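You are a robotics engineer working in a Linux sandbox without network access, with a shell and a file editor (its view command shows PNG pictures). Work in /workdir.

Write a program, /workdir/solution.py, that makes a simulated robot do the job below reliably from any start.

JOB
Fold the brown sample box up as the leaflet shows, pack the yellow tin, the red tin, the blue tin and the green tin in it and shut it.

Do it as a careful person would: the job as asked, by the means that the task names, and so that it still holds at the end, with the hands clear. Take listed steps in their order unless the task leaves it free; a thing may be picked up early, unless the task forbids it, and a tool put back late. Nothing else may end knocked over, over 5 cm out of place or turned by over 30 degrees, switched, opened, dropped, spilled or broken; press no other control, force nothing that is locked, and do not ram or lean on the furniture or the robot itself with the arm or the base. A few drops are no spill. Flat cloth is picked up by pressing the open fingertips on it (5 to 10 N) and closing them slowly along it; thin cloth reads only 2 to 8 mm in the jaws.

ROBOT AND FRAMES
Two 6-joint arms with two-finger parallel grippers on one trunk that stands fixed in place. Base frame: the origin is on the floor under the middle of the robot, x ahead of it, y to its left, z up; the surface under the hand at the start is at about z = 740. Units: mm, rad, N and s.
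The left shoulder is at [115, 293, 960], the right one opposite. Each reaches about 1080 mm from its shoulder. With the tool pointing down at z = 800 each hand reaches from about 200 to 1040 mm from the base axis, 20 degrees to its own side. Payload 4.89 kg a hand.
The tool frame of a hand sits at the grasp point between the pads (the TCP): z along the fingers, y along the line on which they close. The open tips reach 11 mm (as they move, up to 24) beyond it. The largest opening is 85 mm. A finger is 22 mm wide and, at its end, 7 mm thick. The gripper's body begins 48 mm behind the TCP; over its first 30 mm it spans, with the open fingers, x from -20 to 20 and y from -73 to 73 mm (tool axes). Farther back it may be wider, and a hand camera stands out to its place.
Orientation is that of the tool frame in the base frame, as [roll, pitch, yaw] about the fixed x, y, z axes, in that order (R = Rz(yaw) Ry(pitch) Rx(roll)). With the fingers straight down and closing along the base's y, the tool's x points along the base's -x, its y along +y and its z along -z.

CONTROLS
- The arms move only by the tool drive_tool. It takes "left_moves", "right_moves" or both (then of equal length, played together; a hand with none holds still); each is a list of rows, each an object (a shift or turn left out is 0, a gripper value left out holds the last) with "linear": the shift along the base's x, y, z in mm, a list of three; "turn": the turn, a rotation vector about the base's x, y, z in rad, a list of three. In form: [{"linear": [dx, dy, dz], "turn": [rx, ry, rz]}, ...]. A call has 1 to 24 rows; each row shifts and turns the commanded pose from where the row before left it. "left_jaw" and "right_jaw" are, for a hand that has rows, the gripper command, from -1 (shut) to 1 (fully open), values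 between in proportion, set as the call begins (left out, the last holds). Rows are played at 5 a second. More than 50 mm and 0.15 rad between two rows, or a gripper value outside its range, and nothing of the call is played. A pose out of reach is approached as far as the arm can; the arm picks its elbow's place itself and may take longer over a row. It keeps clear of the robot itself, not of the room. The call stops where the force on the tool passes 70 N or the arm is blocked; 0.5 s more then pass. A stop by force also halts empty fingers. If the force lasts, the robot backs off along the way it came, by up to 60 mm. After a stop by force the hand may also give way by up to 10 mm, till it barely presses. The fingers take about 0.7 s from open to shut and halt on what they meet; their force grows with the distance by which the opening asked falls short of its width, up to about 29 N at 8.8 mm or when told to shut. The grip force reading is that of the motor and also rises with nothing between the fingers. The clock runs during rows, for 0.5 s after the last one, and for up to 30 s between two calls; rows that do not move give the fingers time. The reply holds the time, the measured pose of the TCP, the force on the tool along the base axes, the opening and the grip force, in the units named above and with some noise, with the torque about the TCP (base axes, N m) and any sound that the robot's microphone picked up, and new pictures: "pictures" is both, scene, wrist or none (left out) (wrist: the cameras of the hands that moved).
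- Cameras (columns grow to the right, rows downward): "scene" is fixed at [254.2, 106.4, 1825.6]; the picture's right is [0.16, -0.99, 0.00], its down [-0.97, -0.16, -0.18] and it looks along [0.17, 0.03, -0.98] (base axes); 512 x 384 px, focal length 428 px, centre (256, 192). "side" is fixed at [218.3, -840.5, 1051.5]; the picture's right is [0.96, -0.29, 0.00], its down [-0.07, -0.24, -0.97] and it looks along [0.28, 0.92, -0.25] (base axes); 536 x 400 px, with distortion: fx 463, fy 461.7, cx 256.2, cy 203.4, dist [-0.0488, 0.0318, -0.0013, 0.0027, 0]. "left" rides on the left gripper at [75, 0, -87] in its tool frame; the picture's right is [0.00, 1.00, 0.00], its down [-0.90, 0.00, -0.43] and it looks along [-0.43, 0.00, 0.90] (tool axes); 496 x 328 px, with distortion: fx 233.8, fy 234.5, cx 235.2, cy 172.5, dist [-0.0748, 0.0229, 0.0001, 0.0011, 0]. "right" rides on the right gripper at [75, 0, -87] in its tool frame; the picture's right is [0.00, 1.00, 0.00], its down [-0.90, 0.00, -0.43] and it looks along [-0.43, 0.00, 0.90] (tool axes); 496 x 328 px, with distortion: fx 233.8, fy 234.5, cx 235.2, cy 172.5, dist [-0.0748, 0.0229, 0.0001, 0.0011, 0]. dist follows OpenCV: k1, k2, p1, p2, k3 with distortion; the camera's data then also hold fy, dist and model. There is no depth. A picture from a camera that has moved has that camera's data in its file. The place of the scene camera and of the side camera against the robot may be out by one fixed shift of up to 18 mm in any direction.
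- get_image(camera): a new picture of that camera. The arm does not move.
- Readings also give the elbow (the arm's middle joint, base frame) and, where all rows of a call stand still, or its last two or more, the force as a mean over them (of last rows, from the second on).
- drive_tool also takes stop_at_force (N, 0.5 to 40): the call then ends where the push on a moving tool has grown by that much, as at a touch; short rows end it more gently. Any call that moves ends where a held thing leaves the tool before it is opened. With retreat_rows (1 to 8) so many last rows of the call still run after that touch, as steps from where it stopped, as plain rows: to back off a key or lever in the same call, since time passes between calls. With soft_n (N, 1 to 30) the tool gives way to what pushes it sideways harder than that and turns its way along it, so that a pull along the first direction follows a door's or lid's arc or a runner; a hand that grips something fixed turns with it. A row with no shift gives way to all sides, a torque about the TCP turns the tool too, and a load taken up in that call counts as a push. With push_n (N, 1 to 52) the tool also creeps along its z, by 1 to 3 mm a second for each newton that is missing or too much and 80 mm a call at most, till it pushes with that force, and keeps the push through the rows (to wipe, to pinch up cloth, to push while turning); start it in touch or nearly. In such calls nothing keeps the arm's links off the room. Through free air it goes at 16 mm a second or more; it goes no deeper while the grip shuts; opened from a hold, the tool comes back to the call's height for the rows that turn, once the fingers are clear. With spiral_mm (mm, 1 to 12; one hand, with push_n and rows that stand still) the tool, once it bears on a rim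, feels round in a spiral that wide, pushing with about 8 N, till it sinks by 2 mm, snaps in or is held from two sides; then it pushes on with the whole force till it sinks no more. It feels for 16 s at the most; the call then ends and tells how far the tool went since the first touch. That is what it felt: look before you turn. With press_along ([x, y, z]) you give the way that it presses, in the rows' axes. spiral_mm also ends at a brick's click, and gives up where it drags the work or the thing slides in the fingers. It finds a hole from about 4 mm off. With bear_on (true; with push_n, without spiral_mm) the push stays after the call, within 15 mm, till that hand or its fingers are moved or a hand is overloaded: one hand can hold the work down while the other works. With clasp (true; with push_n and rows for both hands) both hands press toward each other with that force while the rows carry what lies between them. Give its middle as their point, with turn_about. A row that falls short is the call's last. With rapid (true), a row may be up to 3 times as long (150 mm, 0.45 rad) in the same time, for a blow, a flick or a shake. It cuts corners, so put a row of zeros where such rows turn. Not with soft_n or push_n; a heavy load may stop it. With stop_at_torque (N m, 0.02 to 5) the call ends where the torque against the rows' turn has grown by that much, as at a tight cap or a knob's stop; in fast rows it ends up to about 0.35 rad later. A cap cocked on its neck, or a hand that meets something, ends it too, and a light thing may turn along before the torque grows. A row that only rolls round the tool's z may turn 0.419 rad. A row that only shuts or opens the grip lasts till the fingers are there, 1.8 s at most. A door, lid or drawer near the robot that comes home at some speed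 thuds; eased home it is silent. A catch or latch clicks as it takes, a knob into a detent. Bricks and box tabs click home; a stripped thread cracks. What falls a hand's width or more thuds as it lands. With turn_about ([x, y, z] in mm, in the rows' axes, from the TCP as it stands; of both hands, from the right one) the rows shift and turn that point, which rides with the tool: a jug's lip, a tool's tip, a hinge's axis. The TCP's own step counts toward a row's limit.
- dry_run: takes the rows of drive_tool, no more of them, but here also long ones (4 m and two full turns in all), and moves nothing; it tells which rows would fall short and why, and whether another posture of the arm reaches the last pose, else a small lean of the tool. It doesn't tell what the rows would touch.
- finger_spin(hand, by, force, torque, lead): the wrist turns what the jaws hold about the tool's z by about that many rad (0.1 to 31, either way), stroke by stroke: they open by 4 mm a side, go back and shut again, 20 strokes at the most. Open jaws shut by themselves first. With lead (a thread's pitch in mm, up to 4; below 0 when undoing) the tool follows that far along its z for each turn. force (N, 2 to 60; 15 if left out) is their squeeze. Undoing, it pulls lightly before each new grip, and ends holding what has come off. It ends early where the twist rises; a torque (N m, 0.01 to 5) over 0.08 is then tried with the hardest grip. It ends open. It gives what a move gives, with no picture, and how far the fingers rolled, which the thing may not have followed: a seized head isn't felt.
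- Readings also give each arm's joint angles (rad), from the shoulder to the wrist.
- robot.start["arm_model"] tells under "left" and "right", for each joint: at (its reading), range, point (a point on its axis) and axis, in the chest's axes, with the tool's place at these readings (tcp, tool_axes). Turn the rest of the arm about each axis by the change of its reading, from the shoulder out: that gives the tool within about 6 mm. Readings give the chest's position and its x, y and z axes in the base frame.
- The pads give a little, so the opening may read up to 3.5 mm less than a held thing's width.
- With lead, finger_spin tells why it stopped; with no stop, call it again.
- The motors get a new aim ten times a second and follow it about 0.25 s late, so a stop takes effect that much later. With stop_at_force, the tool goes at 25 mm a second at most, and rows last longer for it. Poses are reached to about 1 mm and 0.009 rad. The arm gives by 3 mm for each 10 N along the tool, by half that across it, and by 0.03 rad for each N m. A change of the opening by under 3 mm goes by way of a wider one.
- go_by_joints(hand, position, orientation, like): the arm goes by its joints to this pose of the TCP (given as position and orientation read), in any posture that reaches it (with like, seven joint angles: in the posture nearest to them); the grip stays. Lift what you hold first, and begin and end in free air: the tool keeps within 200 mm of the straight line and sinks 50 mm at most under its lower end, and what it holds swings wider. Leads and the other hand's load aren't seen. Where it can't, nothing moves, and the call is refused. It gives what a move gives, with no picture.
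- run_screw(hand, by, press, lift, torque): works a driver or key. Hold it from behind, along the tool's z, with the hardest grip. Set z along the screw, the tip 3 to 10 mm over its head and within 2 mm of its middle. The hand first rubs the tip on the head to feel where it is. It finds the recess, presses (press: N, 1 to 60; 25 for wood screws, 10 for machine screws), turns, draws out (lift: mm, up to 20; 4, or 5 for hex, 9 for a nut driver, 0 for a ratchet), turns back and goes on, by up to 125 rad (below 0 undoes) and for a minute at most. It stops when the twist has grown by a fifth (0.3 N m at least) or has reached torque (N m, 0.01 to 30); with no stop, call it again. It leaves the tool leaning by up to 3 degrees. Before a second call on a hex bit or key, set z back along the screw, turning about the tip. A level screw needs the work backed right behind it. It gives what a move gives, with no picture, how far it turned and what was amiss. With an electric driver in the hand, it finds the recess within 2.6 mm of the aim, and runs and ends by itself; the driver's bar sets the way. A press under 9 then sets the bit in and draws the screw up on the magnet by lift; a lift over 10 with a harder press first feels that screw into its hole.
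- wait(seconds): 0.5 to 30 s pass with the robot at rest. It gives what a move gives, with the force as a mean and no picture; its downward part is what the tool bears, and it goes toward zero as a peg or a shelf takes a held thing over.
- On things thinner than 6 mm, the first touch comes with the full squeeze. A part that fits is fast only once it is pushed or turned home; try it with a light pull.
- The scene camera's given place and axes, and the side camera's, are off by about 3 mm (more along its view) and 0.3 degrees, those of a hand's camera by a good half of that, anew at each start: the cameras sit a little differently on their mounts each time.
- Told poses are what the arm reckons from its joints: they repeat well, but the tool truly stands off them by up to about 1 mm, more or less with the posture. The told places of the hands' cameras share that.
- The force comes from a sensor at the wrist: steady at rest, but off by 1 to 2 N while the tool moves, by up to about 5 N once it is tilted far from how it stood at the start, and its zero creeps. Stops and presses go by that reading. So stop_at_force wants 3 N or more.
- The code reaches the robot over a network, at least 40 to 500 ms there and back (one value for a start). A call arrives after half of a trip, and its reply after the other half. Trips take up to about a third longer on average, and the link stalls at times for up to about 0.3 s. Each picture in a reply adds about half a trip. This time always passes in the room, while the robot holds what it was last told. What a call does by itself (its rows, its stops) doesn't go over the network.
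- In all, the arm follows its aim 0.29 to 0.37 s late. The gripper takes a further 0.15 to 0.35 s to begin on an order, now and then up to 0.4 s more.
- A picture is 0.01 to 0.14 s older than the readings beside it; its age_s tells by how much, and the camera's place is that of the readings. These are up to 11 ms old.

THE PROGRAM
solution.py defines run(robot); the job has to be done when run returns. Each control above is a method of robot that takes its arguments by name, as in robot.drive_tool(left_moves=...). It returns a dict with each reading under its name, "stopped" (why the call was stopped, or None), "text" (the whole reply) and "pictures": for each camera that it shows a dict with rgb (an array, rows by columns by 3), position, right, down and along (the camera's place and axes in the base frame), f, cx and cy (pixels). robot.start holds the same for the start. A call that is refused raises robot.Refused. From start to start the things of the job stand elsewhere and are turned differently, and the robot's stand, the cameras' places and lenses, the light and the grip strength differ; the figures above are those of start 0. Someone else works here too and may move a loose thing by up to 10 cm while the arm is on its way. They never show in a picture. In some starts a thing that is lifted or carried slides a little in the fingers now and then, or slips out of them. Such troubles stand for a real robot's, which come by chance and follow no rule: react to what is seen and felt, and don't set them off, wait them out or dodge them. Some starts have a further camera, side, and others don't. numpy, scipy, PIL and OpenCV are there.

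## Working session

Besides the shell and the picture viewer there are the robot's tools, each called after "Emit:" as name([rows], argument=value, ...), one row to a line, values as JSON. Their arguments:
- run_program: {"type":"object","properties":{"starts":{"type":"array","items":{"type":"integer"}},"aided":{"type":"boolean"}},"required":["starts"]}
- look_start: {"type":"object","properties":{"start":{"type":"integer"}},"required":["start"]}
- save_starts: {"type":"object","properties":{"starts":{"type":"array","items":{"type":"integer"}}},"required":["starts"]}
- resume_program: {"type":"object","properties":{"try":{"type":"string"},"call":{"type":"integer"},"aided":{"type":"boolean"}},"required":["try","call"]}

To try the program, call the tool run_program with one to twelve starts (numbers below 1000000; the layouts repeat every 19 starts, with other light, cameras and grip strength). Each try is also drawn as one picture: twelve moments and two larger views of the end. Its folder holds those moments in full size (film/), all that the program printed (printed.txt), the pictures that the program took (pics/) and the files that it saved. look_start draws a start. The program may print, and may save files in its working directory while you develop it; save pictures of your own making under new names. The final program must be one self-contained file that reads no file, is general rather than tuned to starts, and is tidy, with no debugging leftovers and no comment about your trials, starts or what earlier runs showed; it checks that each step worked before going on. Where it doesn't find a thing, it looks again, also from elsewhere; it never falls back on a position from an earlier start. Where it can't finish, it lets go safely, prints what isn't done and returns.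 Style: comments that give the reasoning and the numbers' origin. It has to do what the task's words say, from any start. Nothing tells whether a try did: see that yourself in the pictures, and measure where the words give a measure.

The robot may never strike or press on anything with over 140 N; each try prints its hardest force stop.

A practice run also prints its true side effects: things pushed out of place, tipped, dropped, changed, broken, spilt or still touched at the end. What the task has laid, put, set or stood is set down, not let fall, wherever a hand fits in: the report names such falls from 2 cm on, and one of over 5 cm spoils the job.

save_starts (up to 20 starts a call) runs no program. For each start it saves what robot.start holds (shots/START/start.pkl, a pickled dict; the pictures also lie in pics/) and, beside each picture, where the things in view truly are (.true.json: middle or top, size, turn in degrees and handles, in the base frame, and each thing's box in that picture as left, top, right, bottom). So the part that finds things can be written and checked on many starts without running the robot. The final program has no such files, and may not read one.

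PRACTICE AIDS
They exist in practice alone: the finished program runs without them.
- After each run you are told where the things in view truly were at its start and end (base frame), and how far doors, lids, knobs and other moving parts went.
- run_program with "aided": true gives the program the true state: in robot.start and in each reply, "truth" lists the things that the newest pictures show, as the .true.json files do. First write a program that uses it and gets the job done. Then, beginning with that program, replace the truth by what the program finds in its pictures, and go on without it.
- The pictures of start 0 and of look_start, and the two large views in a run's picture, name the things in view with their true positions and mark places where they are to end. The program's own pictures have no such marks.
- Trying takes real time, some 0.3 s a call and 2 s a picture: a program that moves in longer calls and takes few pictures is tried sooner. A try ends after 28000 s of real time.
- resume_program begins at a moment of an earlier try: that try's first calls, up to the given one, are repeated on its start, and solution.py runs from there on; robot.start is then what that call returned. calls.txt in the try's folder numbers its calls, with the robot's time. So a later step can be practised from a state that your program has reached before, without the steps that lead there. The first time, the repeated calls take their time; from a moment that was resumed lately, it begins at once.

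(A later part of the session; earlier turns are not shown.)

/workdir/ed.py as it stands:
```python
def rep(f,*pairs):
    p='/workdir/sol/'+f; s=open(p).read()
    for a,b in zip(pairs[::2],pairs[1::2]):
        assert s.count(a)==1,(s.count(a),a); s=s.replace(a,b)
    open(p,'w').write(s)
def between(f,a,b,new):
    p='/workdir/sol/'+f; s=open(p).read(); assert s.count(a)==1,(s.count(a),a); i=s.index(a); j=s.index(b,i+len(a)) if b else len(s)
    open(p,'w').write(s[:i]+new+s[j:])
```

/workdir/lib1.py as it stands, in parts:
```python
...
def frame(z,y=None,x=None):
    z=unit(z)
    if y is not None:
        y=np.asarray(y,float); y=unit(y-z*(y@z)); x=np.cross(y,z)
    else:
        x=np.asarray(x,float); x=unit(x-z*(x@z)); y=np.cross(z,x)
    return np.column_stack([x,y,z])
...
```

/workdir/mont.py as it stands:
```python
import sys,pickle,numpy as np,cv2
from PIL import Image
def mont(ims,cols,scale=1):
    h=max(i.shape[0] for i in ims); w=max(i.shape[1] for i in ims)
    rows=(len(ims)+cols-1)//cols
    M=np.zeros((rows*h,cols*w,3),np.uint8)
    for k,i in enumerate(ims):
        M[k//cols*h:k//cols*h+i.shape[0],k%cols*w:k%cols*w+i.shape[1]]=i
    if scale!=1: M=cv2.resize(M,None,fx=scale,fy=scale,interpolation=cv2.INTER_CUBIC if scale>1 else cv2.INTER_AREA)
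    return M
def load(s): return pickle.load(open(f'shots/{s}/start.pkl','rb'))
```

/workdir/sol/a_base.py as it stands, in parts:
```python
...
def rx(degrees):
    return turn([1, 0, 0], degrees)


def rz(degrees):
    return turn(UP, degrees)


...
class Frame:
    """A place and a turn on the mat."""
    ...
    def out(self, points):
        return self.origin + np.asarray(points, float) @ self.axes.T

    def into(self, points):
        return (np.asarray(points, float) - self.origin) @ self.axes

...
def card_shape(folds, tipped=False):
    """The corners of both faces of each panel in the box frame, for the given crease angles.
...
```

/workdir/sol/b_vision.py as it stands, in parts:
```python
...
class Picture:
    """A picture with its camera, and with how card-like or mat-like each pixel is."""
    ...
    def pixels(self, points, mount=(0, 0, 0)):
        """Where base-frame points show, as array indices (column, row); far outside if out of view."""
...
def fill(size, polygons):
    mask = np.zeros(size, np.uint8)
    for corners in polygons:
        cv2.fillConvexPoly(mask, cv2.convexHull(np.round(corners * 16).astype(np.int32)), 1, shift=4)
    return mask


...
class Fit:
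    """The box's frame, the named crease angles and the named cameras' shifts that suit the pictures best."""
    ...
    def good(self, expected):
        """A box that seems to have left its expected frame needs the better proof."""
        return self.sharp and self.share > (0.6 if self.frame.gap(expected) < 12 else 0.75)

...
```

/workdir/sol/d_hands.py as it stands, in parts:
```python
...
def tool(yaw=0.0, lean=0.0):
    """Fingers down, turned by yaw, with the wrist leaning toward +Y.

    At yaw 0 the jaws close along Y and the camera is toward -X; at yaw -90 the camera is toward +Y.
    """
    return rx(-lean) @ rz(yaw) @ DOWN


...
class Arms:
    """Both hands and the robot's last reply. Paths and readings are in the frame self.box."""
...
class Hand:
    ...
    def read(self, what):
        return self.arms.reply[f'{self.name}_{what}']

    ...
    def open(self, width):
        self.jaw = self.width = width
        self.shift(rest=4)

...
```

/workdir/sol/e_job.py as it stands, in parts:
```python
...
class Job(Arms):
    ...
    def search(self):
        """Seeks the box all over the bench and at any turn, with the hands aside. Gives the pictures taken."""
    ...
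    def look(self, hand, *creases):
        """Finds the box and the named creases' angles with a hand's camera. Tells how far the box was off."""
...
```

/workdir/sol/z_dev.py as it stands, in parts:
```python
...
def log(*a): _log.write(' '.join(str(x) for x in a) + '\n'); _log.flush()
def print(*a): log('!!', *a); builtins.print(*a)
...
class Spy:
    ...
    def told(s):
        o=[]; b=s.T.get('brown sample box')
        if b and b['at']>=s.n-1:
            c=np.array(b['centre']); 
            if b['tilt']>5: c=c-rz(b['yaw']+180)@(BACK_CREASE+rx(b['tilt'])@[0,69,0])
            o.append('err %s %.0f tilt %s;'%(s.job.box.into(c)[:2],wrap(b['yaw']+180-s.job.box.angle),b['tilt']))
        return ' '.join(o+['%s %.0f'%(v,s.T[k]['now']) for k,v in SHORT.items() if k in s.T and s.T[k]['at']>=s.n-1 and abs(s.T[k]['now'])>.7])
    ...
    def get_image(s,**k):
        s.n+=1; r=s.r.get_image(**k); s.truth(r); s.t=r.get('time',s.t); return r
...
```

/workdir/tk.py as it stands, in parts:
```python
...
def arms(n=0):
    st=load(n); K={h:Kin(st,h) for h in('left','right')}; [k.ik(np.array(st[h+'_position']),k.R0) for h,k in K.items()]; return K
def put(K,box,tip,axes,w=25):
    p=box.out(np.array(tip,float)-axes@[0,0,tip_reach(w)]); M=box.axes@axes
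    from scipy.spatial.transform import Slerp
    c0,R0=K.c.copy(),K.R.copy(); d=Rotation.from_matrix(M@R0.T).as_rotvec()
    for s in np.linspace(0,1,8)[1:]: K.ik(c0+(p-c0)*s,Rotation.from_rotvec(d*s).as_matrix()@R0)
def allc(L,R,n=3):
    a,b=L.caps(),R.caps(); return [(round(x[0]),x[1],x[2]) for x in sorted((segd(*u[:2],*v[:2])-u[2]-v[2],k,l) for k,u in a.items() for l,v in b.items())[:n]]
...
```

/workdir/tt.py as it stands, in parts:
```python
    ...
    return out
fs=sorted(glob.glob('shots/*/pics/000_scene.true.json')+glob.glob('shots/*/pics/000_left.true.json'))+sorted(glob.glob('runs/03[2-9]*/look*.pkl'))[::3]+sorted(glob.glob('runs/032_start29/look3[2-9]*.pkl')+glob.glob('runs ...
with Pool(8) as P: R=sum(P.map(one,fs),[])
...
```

Emit:
resume_program(try="035_start4", call=217, aided=true)

```text
start 4: the program ran to its end; ended at 522 s after 11 calls; force stops 0; side effects: sample box lid is still touched; picture: runs/037_start4/film.png
truly, at the start (base frame, mm): brown sample box middle [498.0, -213.0, 741.0], turned -147.0 degrees; yellow tin middle [568.0, 248.0, 754.0], turned 102.0 degrees; brown sample box inside top [499.0, -214.0, 743.0], turned -147.0 degrees; red tin middle [518.0, 198.0, 754.0], turned 116.0 degrees; blue tin middle [452.0, 174.0, 754.0], turned 130.0 degrees; green tin middle [402.0, 124.0, 754.0], turned 144.0 degrees; sample box leaflet middle [812.0, -185.0, 873.0], turned -82.0 degrees; brown sample box left lid wing middle [682.0, -312.0, 741.0], turned to 0.0 degrees (shut 90.0, open 0.0); brown sample box left back ear middle [641.0, -229.0, 741.0], turned to 0.0 degrees (shut 90.0, open 0.0); brown sample box lid middle [597.0, -364.0, 741.0], turned to 0.0 degrees (shut 90.0, open 0.0);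 brown sample box back wall middle [549.0, -291.0, 741.0], turned to -0.0 degrees (shut 90.0, open 0.0); brown sample box left side middle [590.0, -152.0, 741.0], turned to 0.0 degrees (shut 90.0, open 0.0); brown sample box lid flap middle [643.0, -434.0, 741.0], turned to 0.0 degrees (shut 90.0, open 0.0); brown sample box right lid wing middle [515.0, -421.0, 741.0], turned to 0.0 degrees (shut 90.0, open 0.0); sample tray middle [485.0, 186.0, 744.0], turned 122.0 degrees; yellow t-shirt middle [761.0, -530.0, 775.0], its own corners (two of the hem, then the upper outer ends) [[842.0, -535.0, 742.0], [766.0, -553.0, 741.0], [745.0, -432.0, 741.0], [822.0, -603.0, 743.0]], the middle of its top edge [669.0, -477.0, 742.0], 17% lying open
truly, at the end (base frame, mm): brown sample box middle [486.0, -156.0, 785.0], turned -173.0 degrees; yellow tin middle [568.0, 248.0, 754.0], turned 102.0 degrees; brown sample box inside top [487.0, -159.0, 785.0], turned -173.0 degrees; red tin middle [518.0, 198.0, 754.0], turned 116.0 degrees; blue tin middle [452.0, 174.0, 754.0], turned 130.0 degrees; green tin middle [402.0, 124.0, 754.0], turned 144.0 degrees; brown sample box lid middle [505.0, -321.0, 741.0], turned to 0.0 degrees (shut 90.0, open 0.0); brown sample box lid flap middle [515.0, -404.0, 741.0], turned to 0.2 degrees (shut 90.0, open 0.0); brown sample box left lid wing middle [605.0, -313.0, 741.0], turned to 0.2 degrees (shut 90.0, open 0.0); brown sample box back wall middle [495.0, -234.0, 741.0], turned to 38.8 degrees (shut 90.0, open 0.0); brown sample box left back ear middle [553.0, -216.0, 762.0], turned to 88.6 degrees (shut 90.0, open 0.0); brown sample box right lid wing middle [406.0, -336.0, 742.0], turned to 0.4 degrees (shut 90.0, open 0.0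); brown sample box right back ear middle [435.0, -230.0, 762.0], turned to 88.7 degrees (shut 90.0, open 0.0); brown sample box right side middle [402.0, -181.0, 804.0], turned to 89.2 degrees (shut 90.0, open 0.0); brown sample box left side middle [574.0, -162.0, 804.0], turned to 89.8 degrees (shut 90.0, open 0.0); brown sample box wall top middle [484.0, -135.0, 864.0], turned to 87.4 degrees (shut 90.0, open 0.0)
truly, parts that move: brown sample box left lid wing turns from 90 (shut) to 0 (open) degrees: 0 at the start, 0 to 0.2 on the way, 0.2 at the end; brown sample box left back ear turns from 90 (shut) to 0 (open) degrees: 0 at the start, -10.7 to 158.5 on the way, 88.6 at the end; brown sample box lid turns from 90 (shut) to 0 (open) degrees: 0 at the start, -0.2 to 0.1 on the way, 0 at the end; brown sample box back wall turns from 90 (shut) to 0 (open) degrees: -0 at the start, -0.8 to 90.6 on the way, 38.8 at the end; brown sample box left side turns from 90 (shut) to 0 (open) degrees: 0 at the start, 0 to 139.7 on the way, 89.8 at the end; brown sample box lid flap turns from 90 (shut) to 0 (open) degrees: 0 at the start, 0 to 0.2 on the way, 0.2 at the end; brown sample box right lid wing turns from 90 (shut) to 0 (open) degrees: 0 at the start, 0 to 0.4 on the way, 0.4 at the end; brown sample box right back ear turns from 90 (shut) to 0 (open) degrees: 0 at the start, -12.9 to 158.6 on the way, 88.7 at the end
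out of reach
Not done: fold the near wing in
```

```bash
cd /workdir && grep -v "^\[{" runs/037_start4/log.txt | tail -12 | cut -c1-420
```

```text
   q [0.824, 0.785, 0.0, 0.955, 1.745, 1.569, -0.632] [-0.459, 0.511, 0.0, 2.08, 2.096, 0.937, -2.309] [3.14, 0.005, 1.686]
#6 t516 touch:536/press |r [  39.9 -200.2   10.8] F[0 0 1] w25.2 touch 
   q [0.826, 0.785, 0.0, 0.955, 1.745, 1.569, -0.632] [-0.459, 0.534, 0.0, 2.082, 2.119, 0.937, -2.311] [3.14, 0.005, 1.686]
#7 t518 press:543/hold |r [  40.3 -200.2   10.3] F[-3  3 30] w26.0  
   q [0.826, 0.785, 0.0, 0.955, 1.745, 1.569, -0.632] [-0.463, 0.543, 0.0, 2.075, 2.108, 0.93, -2.321] [3.14, 0.005, 1.686]
  L #8 left (485.2 -141.5 6.4) gap 0.4 n113 0.84  tipped w-=1~2 | T err [-1.   0.9] 1 tilt 39; FW 89 WT 87 IW 92 be+ 89 be- 89 BW 39
DRY left hand would fall short: row 13 (row 13: the arm would meet the other arm; short by 14.0 mm and 0.14 rad; another posture of the arm reaches the last pose)
#9 t522 travel:530/fold_wing |l [-129.2 -175.9  156.8] F[0 1 0] w10.4 o[-3  3 30]  left hand out of reach, approached as far as the arm can: row 13 (row 13: the arm would meet the other arm; short by 14.0 mm and 0.14 rad)
   q [1.007, 0.85, 0.0, 0.923, 1.777, 1.571, -1.881] [-0.463, 0.543, 0.0, 2.075, 2.107, 0.93, -2.321] [3.138, -0.002, 0.253]
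!! out of reach
  T #10  err [-1.   0.9] 1 tilt 39; S+ 90 S- 89 fe- 90 be+ 89 be- 89 BW 39
!! Not done: fold the near wing in
```

```bash
cd /workdir && cat > tk3.py <<'EOF'
from tk import *
import re
D=pickle.load(open('runs/036_start1/dry.pkl','rb')); o=[]
for d in D:
    m=re.search(r'\(row (\d+): ([^;]*);',d['r']['text'])
    if not m or 'other arm' not in m[2] or int(m[1])<3: continue
    k=int(m[1])-1; K=arms(); box=Frame(*d['b']); put(K['right'],box,d['spot'],tool(90,-45)); put(K['left'],box,*d['pts'][0],10); put(K['left'],box,*d['pts'][k],10)
    c=allc(K['left'],K['right'],2); o.append('%s/%s:%d'%(c[0][1],c[0][2],c[0][0]))
print(' '.join(sorted(o)))
EOF
python tk3.py
```

```text
cam/sh:-1 cam/sh:-12 cam/sh:-23 cam/sh:-26 cam/sh:-9 cam/sh:0 cam/sh:12 cam/sh:17 cam/sh:3 cam/sh:8 cam/up:-1 cam/up:-1 cam/up:-2 cam/up:10 cam/up:10 cam/up:25 cam/up:3 cam/up:4 cam/up:40 cam/up:46 w1/up:-17 w1/up:-17 w1/up:-3 w1/up:-3 w1/up:1 w2/sh:-5 w2/sh:-9 w2/up:-11 w2/up:-2 w2/up:-3 w2/up:-3 w2/up:-5 w2/up:1 w2/up:16 w2/up:17 w2/up:21 w2/up:3 w2/up:3 w2/up:3 w2/up:33 w2/up:33 w2/up:34 w2/up:38 w2/up:4 w2/up:51 w2/up:52 w2/up:53 w2/up:53 w2/up:62 w2/up:7 w2/up:7 w2/up:8 w3/sh:3 w3/sh:7
```

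```bash
cd /workdir && cat > tcol.py <<'EOF'
import glob,pickle,numpy as np,cv2,re
from tv import *
import matplotlib; matplotlib.use('Agg'); import matplotlib.pyplot as plt
fig,ax=plt.subplots(2,2,figsize=(13,10)); rng=np.random.default_rng(0)
for r in sorted(glob.glob('runs/03[125]_start*')):
    fs=sorted(glob.glob(r+'/look*.pkl'))
    for f in fs[::5]:
        d=pickle.load(open(f,'rb')); p=Picture(*d['pics'][0])
        if p.name=='scene': continue
        fit=Fit([p],Frame(*d['box']),d['folds'],d['tipped'])
        if fit.share<.9 or fit.hits<45: continue
        cov=fill(p.mat.shape,[p.pixels(fit.frame.out(c)) for c in card_shape(fit.folds,fit.tipped)]); top=np.zeros_like(cov); top[:185]=1
        inner=cv2.erode(cov,np.ones((7,7))); card=(inner-cv2.erode(cov,np.ones((13,13))))&top; mat=(cv2.dilate(cov,np.ones((13,13)))-cv2.dilate(cov,np.ones((7,7))))&top
        grip=np.zeros_like(cov); grip[300:325,130:165]=1; grip[300:325,310:345]=1
        R,G,B=np.moveaxis(p.rgb,2,0); a=(R-G)/(R+G+20); b=(R-B)/(R+B+20); m=a<-0.03; a0=np.median(a[m&p.mat]); b0=np.median(b[m&p.mat])
        for k,c in((card,'r'),(mat,'g'),(grip,'k')):
            i=np.flatnonzero(k)
            if len(i)<20: continue
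            i=rng.choice(i,25); ax[0,0].plot(a.flat[i],b.flat[i],c+'.',ms=1.5); ax[0,1].plot(a.flat[i]-a0,b.flat[i]-b0,c+'.',ms=1.5); ax[1,0].plot(a.flat[i]-a0,(R+G+B).flat[i]/3,c+'.',ms=1.5); ax[1,1].plot(b.flat[i]-b0,(R+G+B).flat[i]/3,c+'.',ms=1.5)
for x in ax.flat: x.grid()
plt.tight_layout(); plt.savefig('v/a.png',dpi=85)
EOF
python -c "import matplotlib" && python tcol.py
```

```text
Traceback (most recent call last):
  File "<string>", line 1, in <module>
    import matplotlib
ModuleNotFoundError: No module named 'matplotlib'
```

View /workdir/v/a.png

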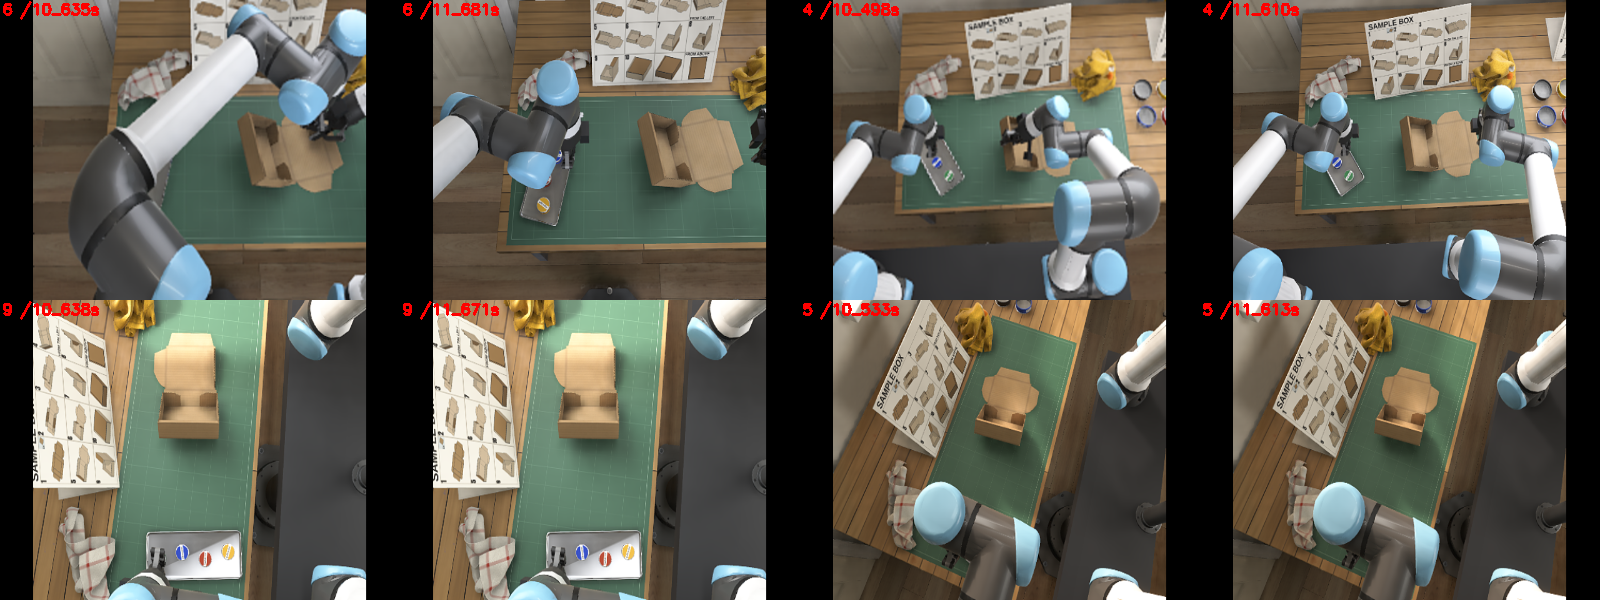

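```bash
cd /workdir && cat > tcol.py <<'EOF'
import glob,pickle,numpy as np,cv2,re
from tv import *
from multiprocessing import Pool
def one(f):
    rng=np.random.default_rng(0); out=[]
    d=pickle.load(open(f,'rb')); p=Picture(*d['pics'][0])
    if p.name=='scene': return out
    fit=Fit([p],Frame(*d['box']),d['folds'],d['tipped'])
    if fit.share<.9 or fit.hits<45: return out
    cov=fill(p.mat.shape,[p.pixels(fit.frame.out(c)) for c in card_shape(fit.folds,fit.tipped)]); top=np.zeros_like(cov); top[:185]=1
    inner=cv2.erode(cov,np.ones((7,7))); card=(inner-cv2.erode(cov,np.ones((13,13))))&top; mat=(cv2.dilate(cov,np.ones((13,13)))-cv2.dilate(cov,np.ones((7,7))))&top
    grip=np.zeros_like(cov); grip[312:325,105:135]=1; grip[312:325,335:365]=1
    R,G,B=np.moveaxis(p.rgb,2,0); a=(R-G)/(R+G+20); m=(a<-0.03)&p.mat; ref=np.median(p.rgb[m],0)
    for c,k in enumerate((card,mat,grip)):
        i=np.flatnonzero(k)
        if len(i)>=20: out+=[(c,*p.rgb.reshape(-1,3)[j],*ref) for j in rng.choice(i,40)]
    return out
fs=[f for r in sorted(glob.glob('runs/03[125]_start*')) for f in sorted(glob.glob(r+'/look*.pkl'))[::4]]
with Pool(2) as P: D=np.array(sum(P.map(one,fs),[]))
np.save('v/col.npy',D)
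EOF
python tcol.py; cat > tcol2.py <<'EOF'
import numpy as np,cv2
from PIL import Image
D=np.load('v/col.npy'); c=D[:,0].astype(int); R,G,B,R0,G0,B0=D[:,1:].T
f=lambda u,v:(u-v)/(u+v+20)
a,b,a0,b0=f(R,G),f(R,B),f(R0,G0),f(R0,B0); v=(R+G+B)/3
def plot(x,y,xr,yr,t):
    im=np.full((420,520,3),255,np.uint8); X=lambda x:((np.array(x)-xr[0])/(xr[1]-xr[0])*519).astype(int).clip(0,519); Y=lambda y:(419-(np.array(y)-yr[0])/(yr[1]-yr[0])*419).astype(int).clip(0,419)
    for g in np.arange(xr[0],xr[1],.1): im[:,X(g)]=200; cv2.putText(im,'%.1f'%g,(int(X(g)),415),0,.4,(0,0,255))
    for g in np.arange(yr[0],yr[1],.1 if yr[1]<2 else 50): im[Y(g)]=200; cv2.putText(im,'%.1f'%g,(0,int(Y(g))),0,.4,(0,0,255))
    im[Y(y),X(x)]=np.array([(230,0,0),(0,170,0),(0,0,0)])[c]; cv2.putText(im,t,(60,15),0,.5,(0,0,255)); return im
Image.fromarray(np.vstack([np.hstack([plot(a,b,(-.3,.3),(-.3,.5),'a,b'),plot(a-a0,b-b0,(-.1,.5),(-.2,.6),'a-a0,b-b0')]),np.hstack([plot(a-a0,v,(-.1,.5),(0,256),'a-a0,v'),plot(b-b0,v,(-.2,.6),(0,256),'b-b0,v')])])).save('v/a.png')
print(np.percentile(a0,[0,5,50,95,100]).round(3),np.percentile(b0,[0,5,50,95,100]).round(3))
EOF
python tcol2.py
```

```text
[-0.176 -0.155 -0.129 -0.083 -0.069] [-0.112 -0.088 -0.045  0.026  0.054]
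```

View /workdir/v/a.png

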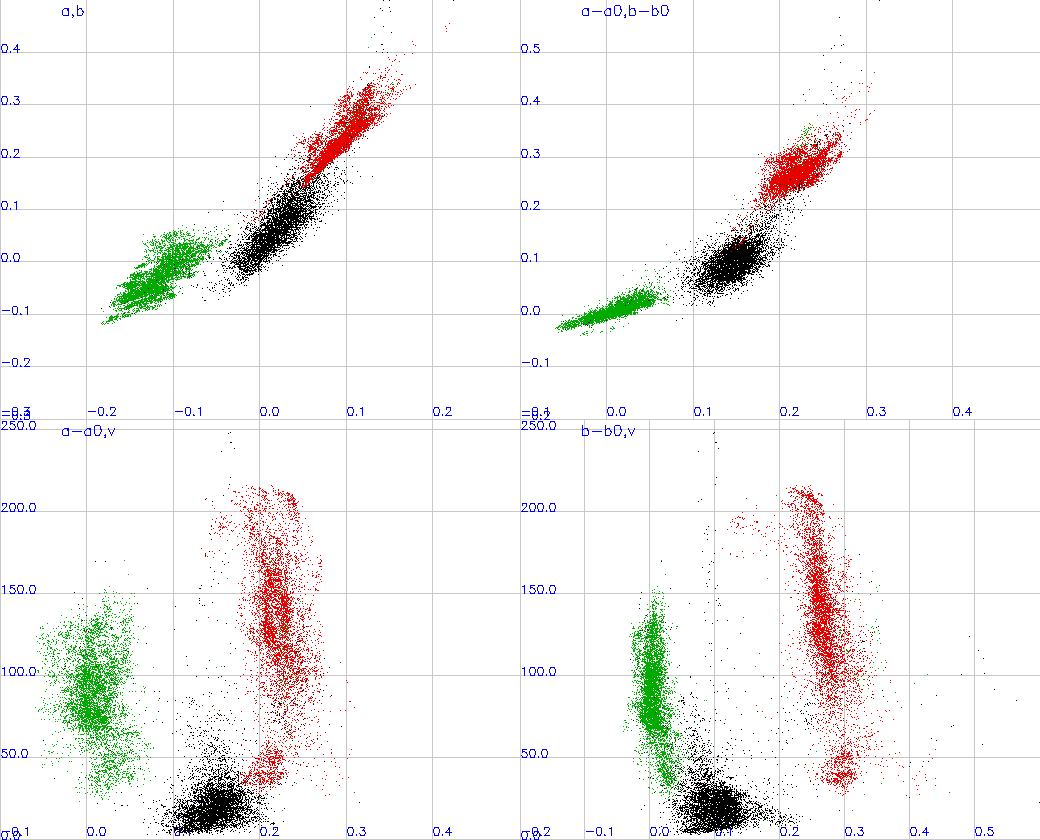

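```bash
cd /workdir && cp sol/b_vision.py v/b_old.py && python - <<'EOF'
from ed import *
between('b_vision.py',"        # Red less green changes","        self.likeness =","""        self.redness = red - green  # changes in proportion across an edge, so it places the edge
        # Ratios do not depend on the light's strength, and taken against the mat's own not on its colour either.
        # Red to green is then 0.14 for grey things and 0.21 for card; red to blue is 0.1 and 0.26, less in glare.
        greenish = (self.redness < -0.03 * (red + green + 20)) & (blue - green < -0.4 * self.redness) & (blue < 235)  # not the arms' blue caps
        to_green, to_blue = [(red - other) / (red + other + 20) for other in (green, blue)]
        to_green -= np.median(np.append(to_green[greenish], -0.13))
        to_blue -= np.median(np.append(to_blue[greenish], -0.04))
        brightness = self.rgb.mean(2)
        self.mat = (to_green < 0.075) & (to_blue > -0.07) & (blue < 235)
        self.card = (to_green > 0.12) & (to_blue > 0.215 - brightness / 2500) & (brightness > 26)
""")
EOF
cat > tl6.py <<'EOF'
import glob,pickle,sys,re,numpy as np
from multiprocessing import Pool
NS=[]
for b in ('v/b_old.py','sol/b_vision.py'):
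    ns={}; exec(open('sol/a_base.py').read()+open(b).read(),ns); NS.append(ns)
def one(f):
    d=pickle.load(open(f,'rb')); n=int(re.findall(r'look(\d+)',f)[0]); b=d['T'].get('brown sample box'); o=[f]
    if not b or b['at']<n-1 or d['pics'][0][1]=='scene': return
    for ns in NS:
        c=np.array(b['centre']); rz,rx,BC=ns['rz'],ns['rx'],ns['BACK_CREASE']
        if b['tilt']>5: c=c-rz(b['yaw']+180)@(BC+rx(b['tilt'])@[0,69,0])
        old=ns['Frame'](*d['box']); fit=ns['Fit']([ns['Picture'](*p) for p in d['pics']],old,d['folds'],d['tipped'])
        o+=[fit.hits,fit.share,fit.good(old),*fit.frame.into(c)[:2]]
    return o if np.linalg.norm(old.into(c)[:2])<10 else None
fs=[f for r in sorted(glob.glob(sys.argv[1] if len(sys.argv)>1 else 'runs/03[25]_start*')) for f in sorted(glob.glob(r+'/look*.pkl'))[4::2]]
with Pool(2) as P: R=[r for r in P.map(one,fs) if r]
A=np.array([r[1:] for r in R],float)
for k in(0,5): print('n',len(A),'good',A[:,k+2].sum(),'hits',np.percentile(A[:,k],[2,10,50]),'share',np.percentile(A[:,k+1],[2,10,50]).round(2),'err',np.percentile(np.hypot(*A[:,k+3:k+5].T),[50,90,99]).round(1))
for r in R:
    if not r[8] or r[6]<.8*r[1]: print(r[0][5:],*np.round(r[1:],2))
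EOF
python tl6.py 2>&1 | head -40
```

```text
n 304 good 290.0 hits [ 50.08  91.   137.  ] share [0.26 0.84 0.98] err [1.4 2.4 5.1]
n 304 good 294.0 hits [ 69.  91. 137.] share [0.26 0.85 0.99] err [1.3 2.4 5.1]
032_start29/look323.pkl 29.0 0.57 0.0 -3.15 3.92 28.0 0.56 0.0 -3.22 3.92
032_start38/look179.pkl 38.0 0.41 0.0 -4.75 -2.0 37.0 0.43 0.0 -4.76 -1.61
035_start33/look225.pkl 69.0 0.25 0.0 -0.35 2.3 68.0 0.25 0.0 -0.34 2.26
035_start33/look239.pkl 71.0 0.26 0.0 -0.65 2.24 70.0 0.26 0.0 -0.72 2.11
035_start33/look253.pkl 67.0 0.24 0.0 -0.42 2.09 67.0 0.24 0.0 -0.42 2.08
035_start33/look267.pkl 71.0 0.26 0.0 -0.23 2.19 69.0 0.26 0.0 -0.22 2.2
035_start5/look225.pkl 72.0 0.25 0.0 -0.78 1.16 71.0 0.25 0.0 -0.75 1.15
035_start5/look239.pkl 69.0 0.25 0.0 -1.21 1.05 69.0 0.25 0.0 -1.15 0.94
035_start5/look253.pkl 70.0 0.26 0.0 -0.78 1.21 70.0 0.27 0.0 -0.7 1.22
035_start5/look267.pkl 71.0 0.26 0.0 -1.07 0.91 69.0 0.26 0.0 -0.98 0.85
```

```bash
cd /workdir && ./lgs 35 15 18 18 | head -32 | cut -c1-150; ./lgs 35 3 18 18 | head -14 | cut -c1-150
```

```text
== 18 pack the red tin (call 311, t 679)
 tins #312 scene yellow [32.5 -22.9] err [-0.5 -3.5 13] red [-50.8 340.6] err [2.5 -3.5 14] blue [17.6 318.8] err [1 -5 14] green [88.2 328.5] err [1 
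 tins #314 left red [-48.2 337.3] err [-0.5 -0.5 14] blue [18.5 314.2] err [-0.5 -0.5 14]
#315 take_tin:1149/pack_tin |l [-47.8 337.3 33.8] F[0 -1 1] w56.3 
#316 take_tin:1150/pack_tin |l [-47.8 337.1 13.3] F[0 -1 1] w56.3 
#317 pinch:504/take_tin |l [-48.5 337.6 9.1] F[0 -1 0] w0.0 
!! Trying to pack the red tin: the left hand does not hold the red tin: its jaws read 0.0 mm
#318 open:499/let_go |l [-48.5 337.7 8.9] F[0 -1 0] w14.0 
#319 let_go:784 |l [-49.3 338.1 180.2] F[0 -1 0] w14.0 
#320 let_go:784 |r [22.4 -339.5 181.6] F[-1 0 -1] w10.1 
 tins #322 scene yellow [32.5 -22.9] err [-0.5 -3.5 13] red [-105.9 335.1] err [2.5 -4.5 14] blue [17.6 318.8] err [1 -5 14] green [88 327] err [1 -4.
 tins #324 left red [-103.4 330.3] err [-0.5 0 14]
#325 take_tin:1149/pack_tin |l [-103.6 329.4 33.3] F[0 -1 1] w56.0 
#326 take_tin:1150/pack_tin |l [-103.4 329.8 14.4] F[0 -1 1] w56.0 
#327 pinch:504/take_tin |l [-103.8 330.5 12] F[0 0 1] w40.0 
#329 pack_tin:1160 |l [-32.5 -25.9 27.8] F[1 0 -1] w40.0 
#330 touch:536/pack_tin |l [-32.5 -26 11] F[0 0 1] w40.0 touch 
#331 open:499/pack_tin |l [-32.5 -26.6 12.6] F[-1 0 0] w50.4 
#332 pack_tin:1166 |l [-32.4 -26.5 102.2] F[-1 0 0] w50.4 
 L #334 left (406.7 -59.6 5.9) gap 3.2 n108 0.92 | T err [1.2 -1.5] 0 tilt 0; S- 89 fe+ 90 fe- 90 FW 89 WT 88 IW 91 Lid -1 w+ 98 w- 98 Fl 59
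 tins #335 left yellow [33.6 -24.6] err [-0.7 -1.4 13] red [-31.3 -25.4] err [0.8 -0.9 13]


== 18 pack the red tin (call 313, t 752)
 tins #314 scene red [-1.9 250.1] err [-3 1 14]
 tins #316 left red [-3.4 250.3] err [-1.5 1 14] blue [63.1 273.7] err [-0.5 0.5 14] green [114.7 323.1] err [-2.5 1 14]
#317 take_tin:1149/pack_tin |l [-3.5 250 34.4] F[0 1 1] w56.4 
#318 take_tin:1150/pack_tin |l [-3 249.9 23.4] F[0 1 1] w56.4 touch 
!! Trying to pack the red tin: the fingers came down on something beside the red tin
#319 let_go:784 |l [-3.7 250.1 181.9] F[0 0 0] w56.4 
#320 let_go:784 |r [-105.9 -322 181.2] F[0 0 -2] w9.9 
 tins #322 scene yellow [34.2 -26.6] err [-2.5 0 13] red [-46.8 205.9] err [-2 1.5 14] green [113.2 323.3] err [-1 1 14]
 tins #324 left red [-46.6 207.4] err [-2 0 14] blue [64.6 273.5] err [-2 0.5 14]
#325 take_tin:1149/pack_tin |l [-46.3 206.8 33.8] F[-1 0 0] w56.4 
#326 take_tin:1150/pack_tin |l [-47 207.1 11] F[0 0 0] w56.4 
#327 pinch:504/take_tin |l [-46.9 207.1 8.4] F[-1 1 0] w39.6 
```

```bash
cd /workdir && for s in 15 3 1 21 26 8; do ./lg 35 $s 21 21 | grep " L " | cut -c1-190 | sed 's/S+.*FW/FW/'; done;  ./lgs 35 15 21 21 | head -24 | cut -c1-140
```

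```text
 L #366 left (407.0 -59.6 6.3) gap 0.8 n118 0.99 | T err [0.8 -1.5] -0 tilt 0; FW 89 WT 88 IW 91 Lid -1 w+ 98 Fl 59
 L #385 left (405.5 -45.2 6.3) gap 14.5 n178 1.00 Lid=19~18 BW=63~9 | T err [1.4 -0.9] -0 tilt 0; S- 89 fe+ 90 fe- 90 FW 89 WT 88 IW 91 be- 89 Lid 44 w- 98 Fl 51
 L #391 left (405.9 -45.1 6.0) gap 1.2 n100 0.95 | T err [1 -1] -0 tilt 0; S- 89 fe+ 90 fe- 90 FW 89 WT 88 IW 91 Lid 44 w+ 98 w- 98 Fl 51
 L #410 left (405.2 -38.4 6.1) gap 6.8 n189 1.00 Lid=98~15 BW=87~0 | T err [0.6 -1.7] -0 tilt 0; S- 89 fe+ 90 fe- 90 FW 89 WT 88 IW 91 be- 89 Lid 92 w- 97 Fl 88
 L #372 left (534.2 -120.8 7.3) gap 0.4 n114 0.95 | T err [-2.2 0.1] -0 tilt 0; FW 89 WT 87 IW 92 Lid -1 w- 98 Fl 58
 L #391 left (532.4 -110.7 6.9) gap 11.3 n170 1.00 Lid=27~16 BW=68~8 | T err [-0.4 -0.3] 0 tilt 0; S- 89 fe+ 90 fe- 90 FW 89 WT 87 IW 92 be- 89 Lid 45 w- 98 Fl 49
 L #397 left (532.9 -110.8 6.7) gap 1.2 n90 0.88 | T err [-1 -0.1] 0 tilt 0; FW 89 WT 87 IW 92 Lid 45 w+ 98 w- 98 Fl 49
 L #416 left (532.3 -107.3 7.0) gap 4.3 n189 1.00 Lid=98~15 BW=87~0 | T err [-0.3 0.3] 0 tilt 0; S- 89 fe+ 90 fe- 90 FW 89 WT 88 IW 91 be- 89 Lid 92 w- 97 Fl 87
 L #365 left (487.3 -143.7 5.6) gap 0.3 n116 0.99 | T err [0.6 -0.4] -1 tilt 0; FW 89 WT 86 IW 93 w- 98 Fl 60
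 L #384 left (486.1 -139.7 6.0) gap 5.2 n187 1.00 Lid=98~15 BW=87~0 | T err [1.9 0.5] -0 tilt 0; S- 89 fe+ 90 fe- 90 FW 89 WT 88 IW 91 be- 89 Lid 92 w- 98 Fl 88
 L #363 left (390.4 -47.1 4.9) gap 0.2 n115 1.00 | T err [1.5 -1] 0 tilt 0; FW 89 WT 87 IW 92 w+ 98 Fl 60
 L #382 left (389.0 -41.5 4.9) gap 6.0 n187 1.00 Lid=98~15 BW=87~0 | T err [1.9 -0.7] 0 tilt 0; S- 89 fe+ 90 fe- 90 FW 89 WT 87 IW 92 be- 89 Lid 92 w- 98 Fl 88
 L #369 left (476.8 -152.9 5.4) gap 0.2 n117 0.93 | T err [0.2 -0.2] -0 tilt 0; FW 89 WT 86 IW 93 w- 98 Fl 58
 L #388 left (476.1 -147.7 5.2) gap 5.9 n187 0.96 Lid=101~15 BW=85~1 | T err [0.8 -0.4] -0 tilt 0; S- 89 fe+ 90 fe- 90 FW 89 WT 87 IW 92 be- 89 Lid 92 w- 98 Fl 88
 L #363 left (483.3 -142.6 4.9) gap 1.6 n112 0.99 | T err [1.7 -0.5] 0 tilt 0; FW 89 WT 88 IW 91 Lid -1 w- 98 Fl 58
 L #383 left (481.8 -137.9 4.9) gap 5.1 n181 1.00 Lid=97~15 BW=88~1 | T err [2.2 -0.3] 0 tilt 0; S- 89 fe+ 90 fe- 90 FW 89 WT 88 IW 91 be- 89 Lid 92 w- 97 Fl 88

== 21 shut the lid (call 363, t 770)
 L #366 left (407.0 -59.6 6.3) gap 0.8 n118 0.99 | T err [0.8 -1.5] -0 tilt 0; S+ 90 S- 89 fe+ 90 fe- 90 FW 89 WT 88 IW 91 Lid -1 w+ 98 Fl 5
#368 touch:536/press |l [-0.6 58.4 59.2] F[0 0 0] w60.5 touch 
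#369 press:543/shut_lid |l [-0.3 58.4 58.5] F[-1 0 21] w61.6 
#371 shut_lid:1195 |r [0.1 -264.2 60.7] F[-2 -1 -3] w85.1 
#372 shut_lid:1197 |r [-0.2 -95 85.9] F[-2 -1 -3] w85.1 
#373 shut_lid:1199 |r [-0.1 -43 61.8] F[-3 -4 -2] w85.1 
#374 lift_off:550/shut_lid |l [-0 57.9 63] F[0 0 -1] w60.5 left-tool 
#375 lift_off:550/shut_lid |l [-0.4 58.9 82.7] F[0 0 -2] w60.5 
#376 shut_lid:1203 |l [0.4 114.2 69.8] F[0 -1 -2] w60.5 
#377 shut_lid:1204 |r [-0.2 -36.4 56.1] F[-1 0 0] w85.1 
#378 shut_lid:1205 |l [0.2 61.1 61.9] F[0 2 -2] w60.5 
#379 shut_lid:1206 |l [0.5 62.5 58.6] F[1 -3 -6] w60.5 |r [1.4 -34 60.3] F[-7 -5 25] w86.8 
#380 shut_lid:1208 |l [0.3 116.6 82] F[0 0 -1] w60.5 
#381 shut_lid:1209 |r [0.6 -29.3 43.6] F[-1 -1 5] w86.0 
#382 shut_lid:1210 |r [0.4 -99.2 149.7] F[0 0 -3] w85.1 
 L #385 left (405.5 -45.2 6.3) gap 14.5 n178 1.00 Lid=19~18 BW=63~9 | T err [1.4 -0.9] -0 tilt 0; S- 89 fe+ 90 fe- 90 FW 89 WT 88 IW 91 be- 
!! Trying to shut the lid: the lid is not shut
#386 let_go:784 |l [-70.1 69.6 208.9] F[2 2 -1] w60.5 
#387 let_go:784 |r [35.4 -269.3 207.9] F[0 0 -1] w85.1 
 L #391 left (405.9 -45.1 6.0) gap 1.2 n100 0.95 | T err [1 -1] -0 tilt 0; S- 89 fe+ 90 fe- 90 FW 89 WT 88 IW 91 Lid 44 w+ 98 w- 98 Fl 51
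#393 touch:536/press |l [0.8 57.9 59.2] F[1 0 1] w60.5 touch 
#394 press:543/shut_lid |l [0.9 57.9 58.4] F[-2 0 23] w61.6 
```

```bash
cd /workdir && for s in 3 1 8 21; do echo "## $s"; ./lgs 35 $s 21 21 | grep "shut_lid\|press" | head -15 | tail -13 | sed 's/shut_lid://; s/lift_off:550\///' | cut -c1-120; done
```

```text
## 3
#377 1195 |r [0.3 -263.9 60.4] F[3 0 -1] w85.1 
#378 1197 |r [-0.2 -95.2 86] F[3 -1 -1] w85.1 
#379 1199 |r [0.4 -43.8 61.9] F[2 -2 -1] w85.1 
#380 shut_lid |l [0.6 57.5 65.4] F[0 1 0] w60.4 left-tool 
#381 shut_lid |l [0.8 57 82.3] F[0 1 0] w60.4 
#382 1203 |l [0.6 115 69.9] F[0 0 0] w60.4 
#383 1204 |r [0.7 -37.8 56.2] F[2 -1 0] w85.1 
#384 1205 |l [0.2 62.7 62] F[2 3 0] w60.4 
#385 1206 |l [0.5 65 59.1] F[2 1 -6] w60.1 |r [1.9 -35.9 60.4] F[-5 -7 25] w86.8 
#386 1208 |l [-0.1 118 81.9] F[0 1 -1] w60.4 
#387 1209 |r [1.3 -29.3 44] F[0 0 6] w86.1 
#388 1210 |r [0.8 -99.2 150.3] F[2 -1 -2] w85.1 
#399 touch:536/press |l [-0.4 57.5 59.3] F[1 0 1] w60.4 touch 
## 1
#368 press:543/shut_lid |l [1.1 59 58.3] F[0 -2 20] w69.8 
#370 1195 |r [0.5 -264.2 60.2] F[0 0 2] w85.2 
#371 1197 |r [0.6 -94.7 85.1] F[0 -1 2] w85.2 
#372 1199 |r [0.8 -43.5 61.4] F[1 -2 2] w85.2 
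#373 shut_lid |l [-0.1 58.3 63.7] F[0 0 0] w62.9 left-tool 
#374 shut_lid |l [1.1 57 80.8] F[0 0 0] w60.1 
#375 1203 |l [0.2 114.5 70.1] F[0 0 0] w60.1 
#376 1204 |r [1.2 -37.1 55.1] F[1 -1 2] w85.2 
#377 1205 |l [0.2 61.9 62.8] F[0 2 1] w60.1 
#378 1206 |l [0.6 65.1 59.8] F[0 2 -1] w60.1 |r [1.2 -33.6 50.7] F[0 -3 3] w85.9 
#379 1208 |l [-0.1 117.2 81.9] F[1 -1 0] w60.1 
#380 1209 |r [1 -29.4 40.5] F[0 1 2] w85.2 
#381 1210 |r [1.2 -99.4 150.1] F[0 1 0] w85.2 
## 8
#366 press:543/shut_lid |l [0.3 58.3 58.5] F[0 -1 18] w61.6 
#369 1195 |r [0.3 -264.6 59.7] F[0 1 1] w85.2 
#370 1197 |r [0.6 -95.2 85.1] F[1 0 1] w85.2 
#371 1199 |r [1.4 -43.7 61.1] F[1 -1 2] w85.2 
#372 shut_lid |l [-0.9 57.4 63.2] F[0 0 0] w59.1 left-tool 
#373 shut_lid |l [0.6 58.3 81.7] F[0 -1 -1] w59.1 
#374 1203 |l [-0.2 114.3 70] F[0 0 -1] w59.1 
#375 1204 |r [1.6 -37.2 55] F[0 -1 2] w85.2 
#376 1205 |l [-0.3 61.5 62.5] F[1 2 1] w59.5 
#377 1206 |l [-0.5 64.4 59.9] F[-1 2 -1] w59.5 |r [1.6 -34.1 49.7] F[0 -2 4] w86.5 
#378 1208 |l [-0.7 116.8 81.9] F[0 -1 -1] w59.1 
#379 1209 |r [1.8 -29.7 40.2] F[1 -1 1] w85.2 
#380 1210 |r [1.3 -99.5 149.3] F[1 0 0] w85.2 
## 21
#366 press:543/shut_lid |l [0.7 57.4 58.9] F[-1 0 21] w61.6 
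#368 1195 |r [1 -264.1 60.4] F[1 -5 -3] w85.0 
#369 1197 |r [0.2 -94.7 85.5] F[1 -6 -2] w85.0 
#370 1199 |r [1 -43.1 61.9] F[1 -6 -2] w85.0 
#371 shut_lid |l [0.7 57.9 60.8] F[1 -1 1] w60.5 left-tool 
#372 shut_lid |l [0.7 56.5 83.6] F[0 0 1] w60.5 
#373 1203 |l [-0.1 114.9 70] F[0 -1 1] w60.5 
#374 1204 |r [1.4 -36.6 55.6] F[0 -4 -1] w85.0 
#375 1205 |l [-0.3 62.5 62.7] F[1 1 2] w60.5 
#376 1206 |l [-0.9 65.1 59.4] F[0 0 0] w60.5 |r [1.6 -33.5 50.9] F[1 -3 1] w86.1 
#377 1208 |l [-0.6 117.9 81.7] F[0 -1 0] w60.5 
#378 1209 |r [1 -29 40.6] F[0 -1 0] w85.0 
#379 1210 |r [1.1 -98.9 150.4] F[0 0 -2] w85.0 
```

```bash
cd /workdir
cat > extra_lid.py <<'EOF'
_drive=Arms.drive
def drive(self,*a,**k):
    r=_drive(self,*a,**k); fn=[f.function for f in inspect.stack(0)]
    if 'shut_lid' in fn and not any(f in fn for f in('travel','stand_by','hold','press')):
        sp=self.robot; sp.get_image(camera='scene'); sp.get_image(camera='side'); t=sp.told(); log('    A #%d'%sp.n,t[:t.find(';')],t[t.find('be'):] if 'be' in t else t)
    return r
Arms.drive=drive
def attempt(self,name,step):
    try: step(); return True
    except Trouble as t: print(t)
Job.attempt=attempt
EOF
cp extra_lid.py extra.py; ./mk dev 99 0 runs/035_start15/state21.pkl; rm extra.py
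```

```text
1360 solution.py
```

Emit:
resume_program(try="035_start15", call=363, aided=true)

```text
start 15: the program ran to its end; ended at 822 s after 47 calls; force stops 0; side effects: none; picture: runs/038_start15/film.png
truly, at the start (base frame, mm): brown sample box middle [391.0, -80.0, 741.0], turned -151.0 degrees; yellow tin middle [250.0, 252.0, 754.0], turned -109.0 degrees; brown sample box inside top [392.0, -82.0, 743.0], turned -151.0 degrees; red tin middle [319.0, 269.0, 754.0], turned -95.0 degrees; blue tin middle [388.0, 254.0, 754.0], turned -81.0 degrees; green tin middle [457.0, 271.0, 754.0], turned -67.0 degrees; sample box leaflet middle [761.0, -119.0, 873.0], turned -102.0 degrees; brown sample box left back ear middle [533.0, -109.0, 741.0], turned to 0.0 degrees (shut 90.0, open 0.0); brown sample box left lid wing middle [567.0, -194.0, 741.0], turned to 0.0 degrees (shut 90.0, open 0.0); brown sample box left side middle [488.0, -27.0, 741.0], turned to 0.0 degrees (shut 90.0, open 0.0); brown sample box back wall middle [436.0, -162.0, 741.0], turned to -0.0 degrees (shut 90.0, open 0.0); brown sample box lid middle [478.0, -239.0, 741.0], turned to -0.0 degrees (shut 90.0, open 0.0); sample tray middle [354.0, 261.0, 744.0], turned -89.0 degrees; brown sample box left front ear middle [443.0, 56.0, 741.0], turned to -0.0 degrees (shut 90.0, open 0.0); checked towel middle [676.0, 243.0, 760.0], its own corners [[719.0, 124.0, 741.0], [768.0, 179.0, 741.0], [569.0, 341.0, 743.0], [687.0, 235.0, 785.0]], 22% lying open; brown sample box lid flap middle [518.0, -313.0, 741.0], turned to 0.0 degrees (shut 90.0, open 0.0)
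truly, at the end (base frame, mm): sample tray middle [354.0, 261.0, 744.0], turned -89.0 degrees; checked towel middle [676.0, 243.0, 760.0], its own corners [[719.0, 124.0, 741.0], [768.0, 179.0, 741.0], [569.0, 341.0, 743.0], [687.0, 235.0, 785.0]], 22% lying open; yellow t-shirt middle [661.0, -480.0, 775.0], its own corners (two of the hem, then the upper outer ends) [[742.0, -484.0, 742.0], [666.0, -503.0, 741.0], [645.0, -381.0, 741.0], [722.0, -553.0, 743.0]], the middle of its top edge [570.0, -427.0, 742.0], 17% lying open; brown sample box back wall middle [415.0, -125.0, 766.0], turned to 87.5 degrees (shut 90.0, open 0.0); brown sample box wall top middle [400.0, 10.0, 790.0], turned to 88.2 degrees (shut 90.0, open 0.0); brown sample box front wall middle [399.0, 14.0, 766.0], turned to 89.4 degrees (shut 90.0, open 0.0); brown sample box inner wall middle [400.0, 6.0, 766.0], turned to 90.9 degrees (shut 90.0, open 0.0); brown sample box right back ear middle [355.0, -128.0, 766.0], turned to 89.4 degrees (shut 90.0, open 0.0); brown sample box lid flap middle [400.0, 2.0, 771.0], turned to 87.6 degrees (shut 90.0, open 0.0); brown sample box lid middle [408.0, -62.0, 790.0], turned to 92.0 degrees (shut 90.0, open 0.0); brown sample box left side middle [493.0, -46.0, 766.0], turned to 90.2 degrees (shut 90.0, open 0.0); brown sample box right lid wing middle [328.0, -68.0, 772.0], turned to 97.2 degrees (shut 90.0, open 0.0); brown sample box right side middle [321.0, -65.0, 766.0], turned to 89.1 degrees (shut 90.0, open 0.0); blue sieve middle [485.0, -677.0, 755.0], turned -120.0 degrees; black sieve middle [590.0, -677.0, 755.0], turned -52.0 degrees; sample box leaflet middle [761.0, -119.0, 873.0], turned -102.0 degrees
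truly, parts that move: brown sample box left back ear turns from 90 (shut) to 0 (open) degrees: 0 at the start, -13.4 to 158.6 on the way, 89.5 at the end; brown sample box left lid wing turns from 90 (shut) to 0 (open) degrees: 0 at the start, 0 to 172 on the way, 97.5 at the end; brown sample box left side turns from 90 (shut) to 0 (open) degrees: 0 at the start, 0 to 141 on the way, 90.2 at the end; brown sample box back wall turns from 90 (shut) to 0 (open) degrees: -0 at the start, -0.8 to 90.7 on the way, 87.5 at the end; brown sample box lid turns from 90 (shut) to 0 (open) degrees: -0 at the start, -1.2 to 92 on the way, 92 at the end; brown sample box left front ear turns from 90 (shut) to 0 (open) degrees: -0 at the start, -13.4 to 161 on the way, 89.6 at the end; brown sample box lid flap turns from 90 (shut) to 0 (open) degrees: 0 at the start, 0 to 113.8 on the way, 87.6 at the end; brown sample box right lid wing turns from 90 (shut) to 0 (open) degrees: 0 at the start, 0 to 172 on the way, 97.2 at the end
done
```

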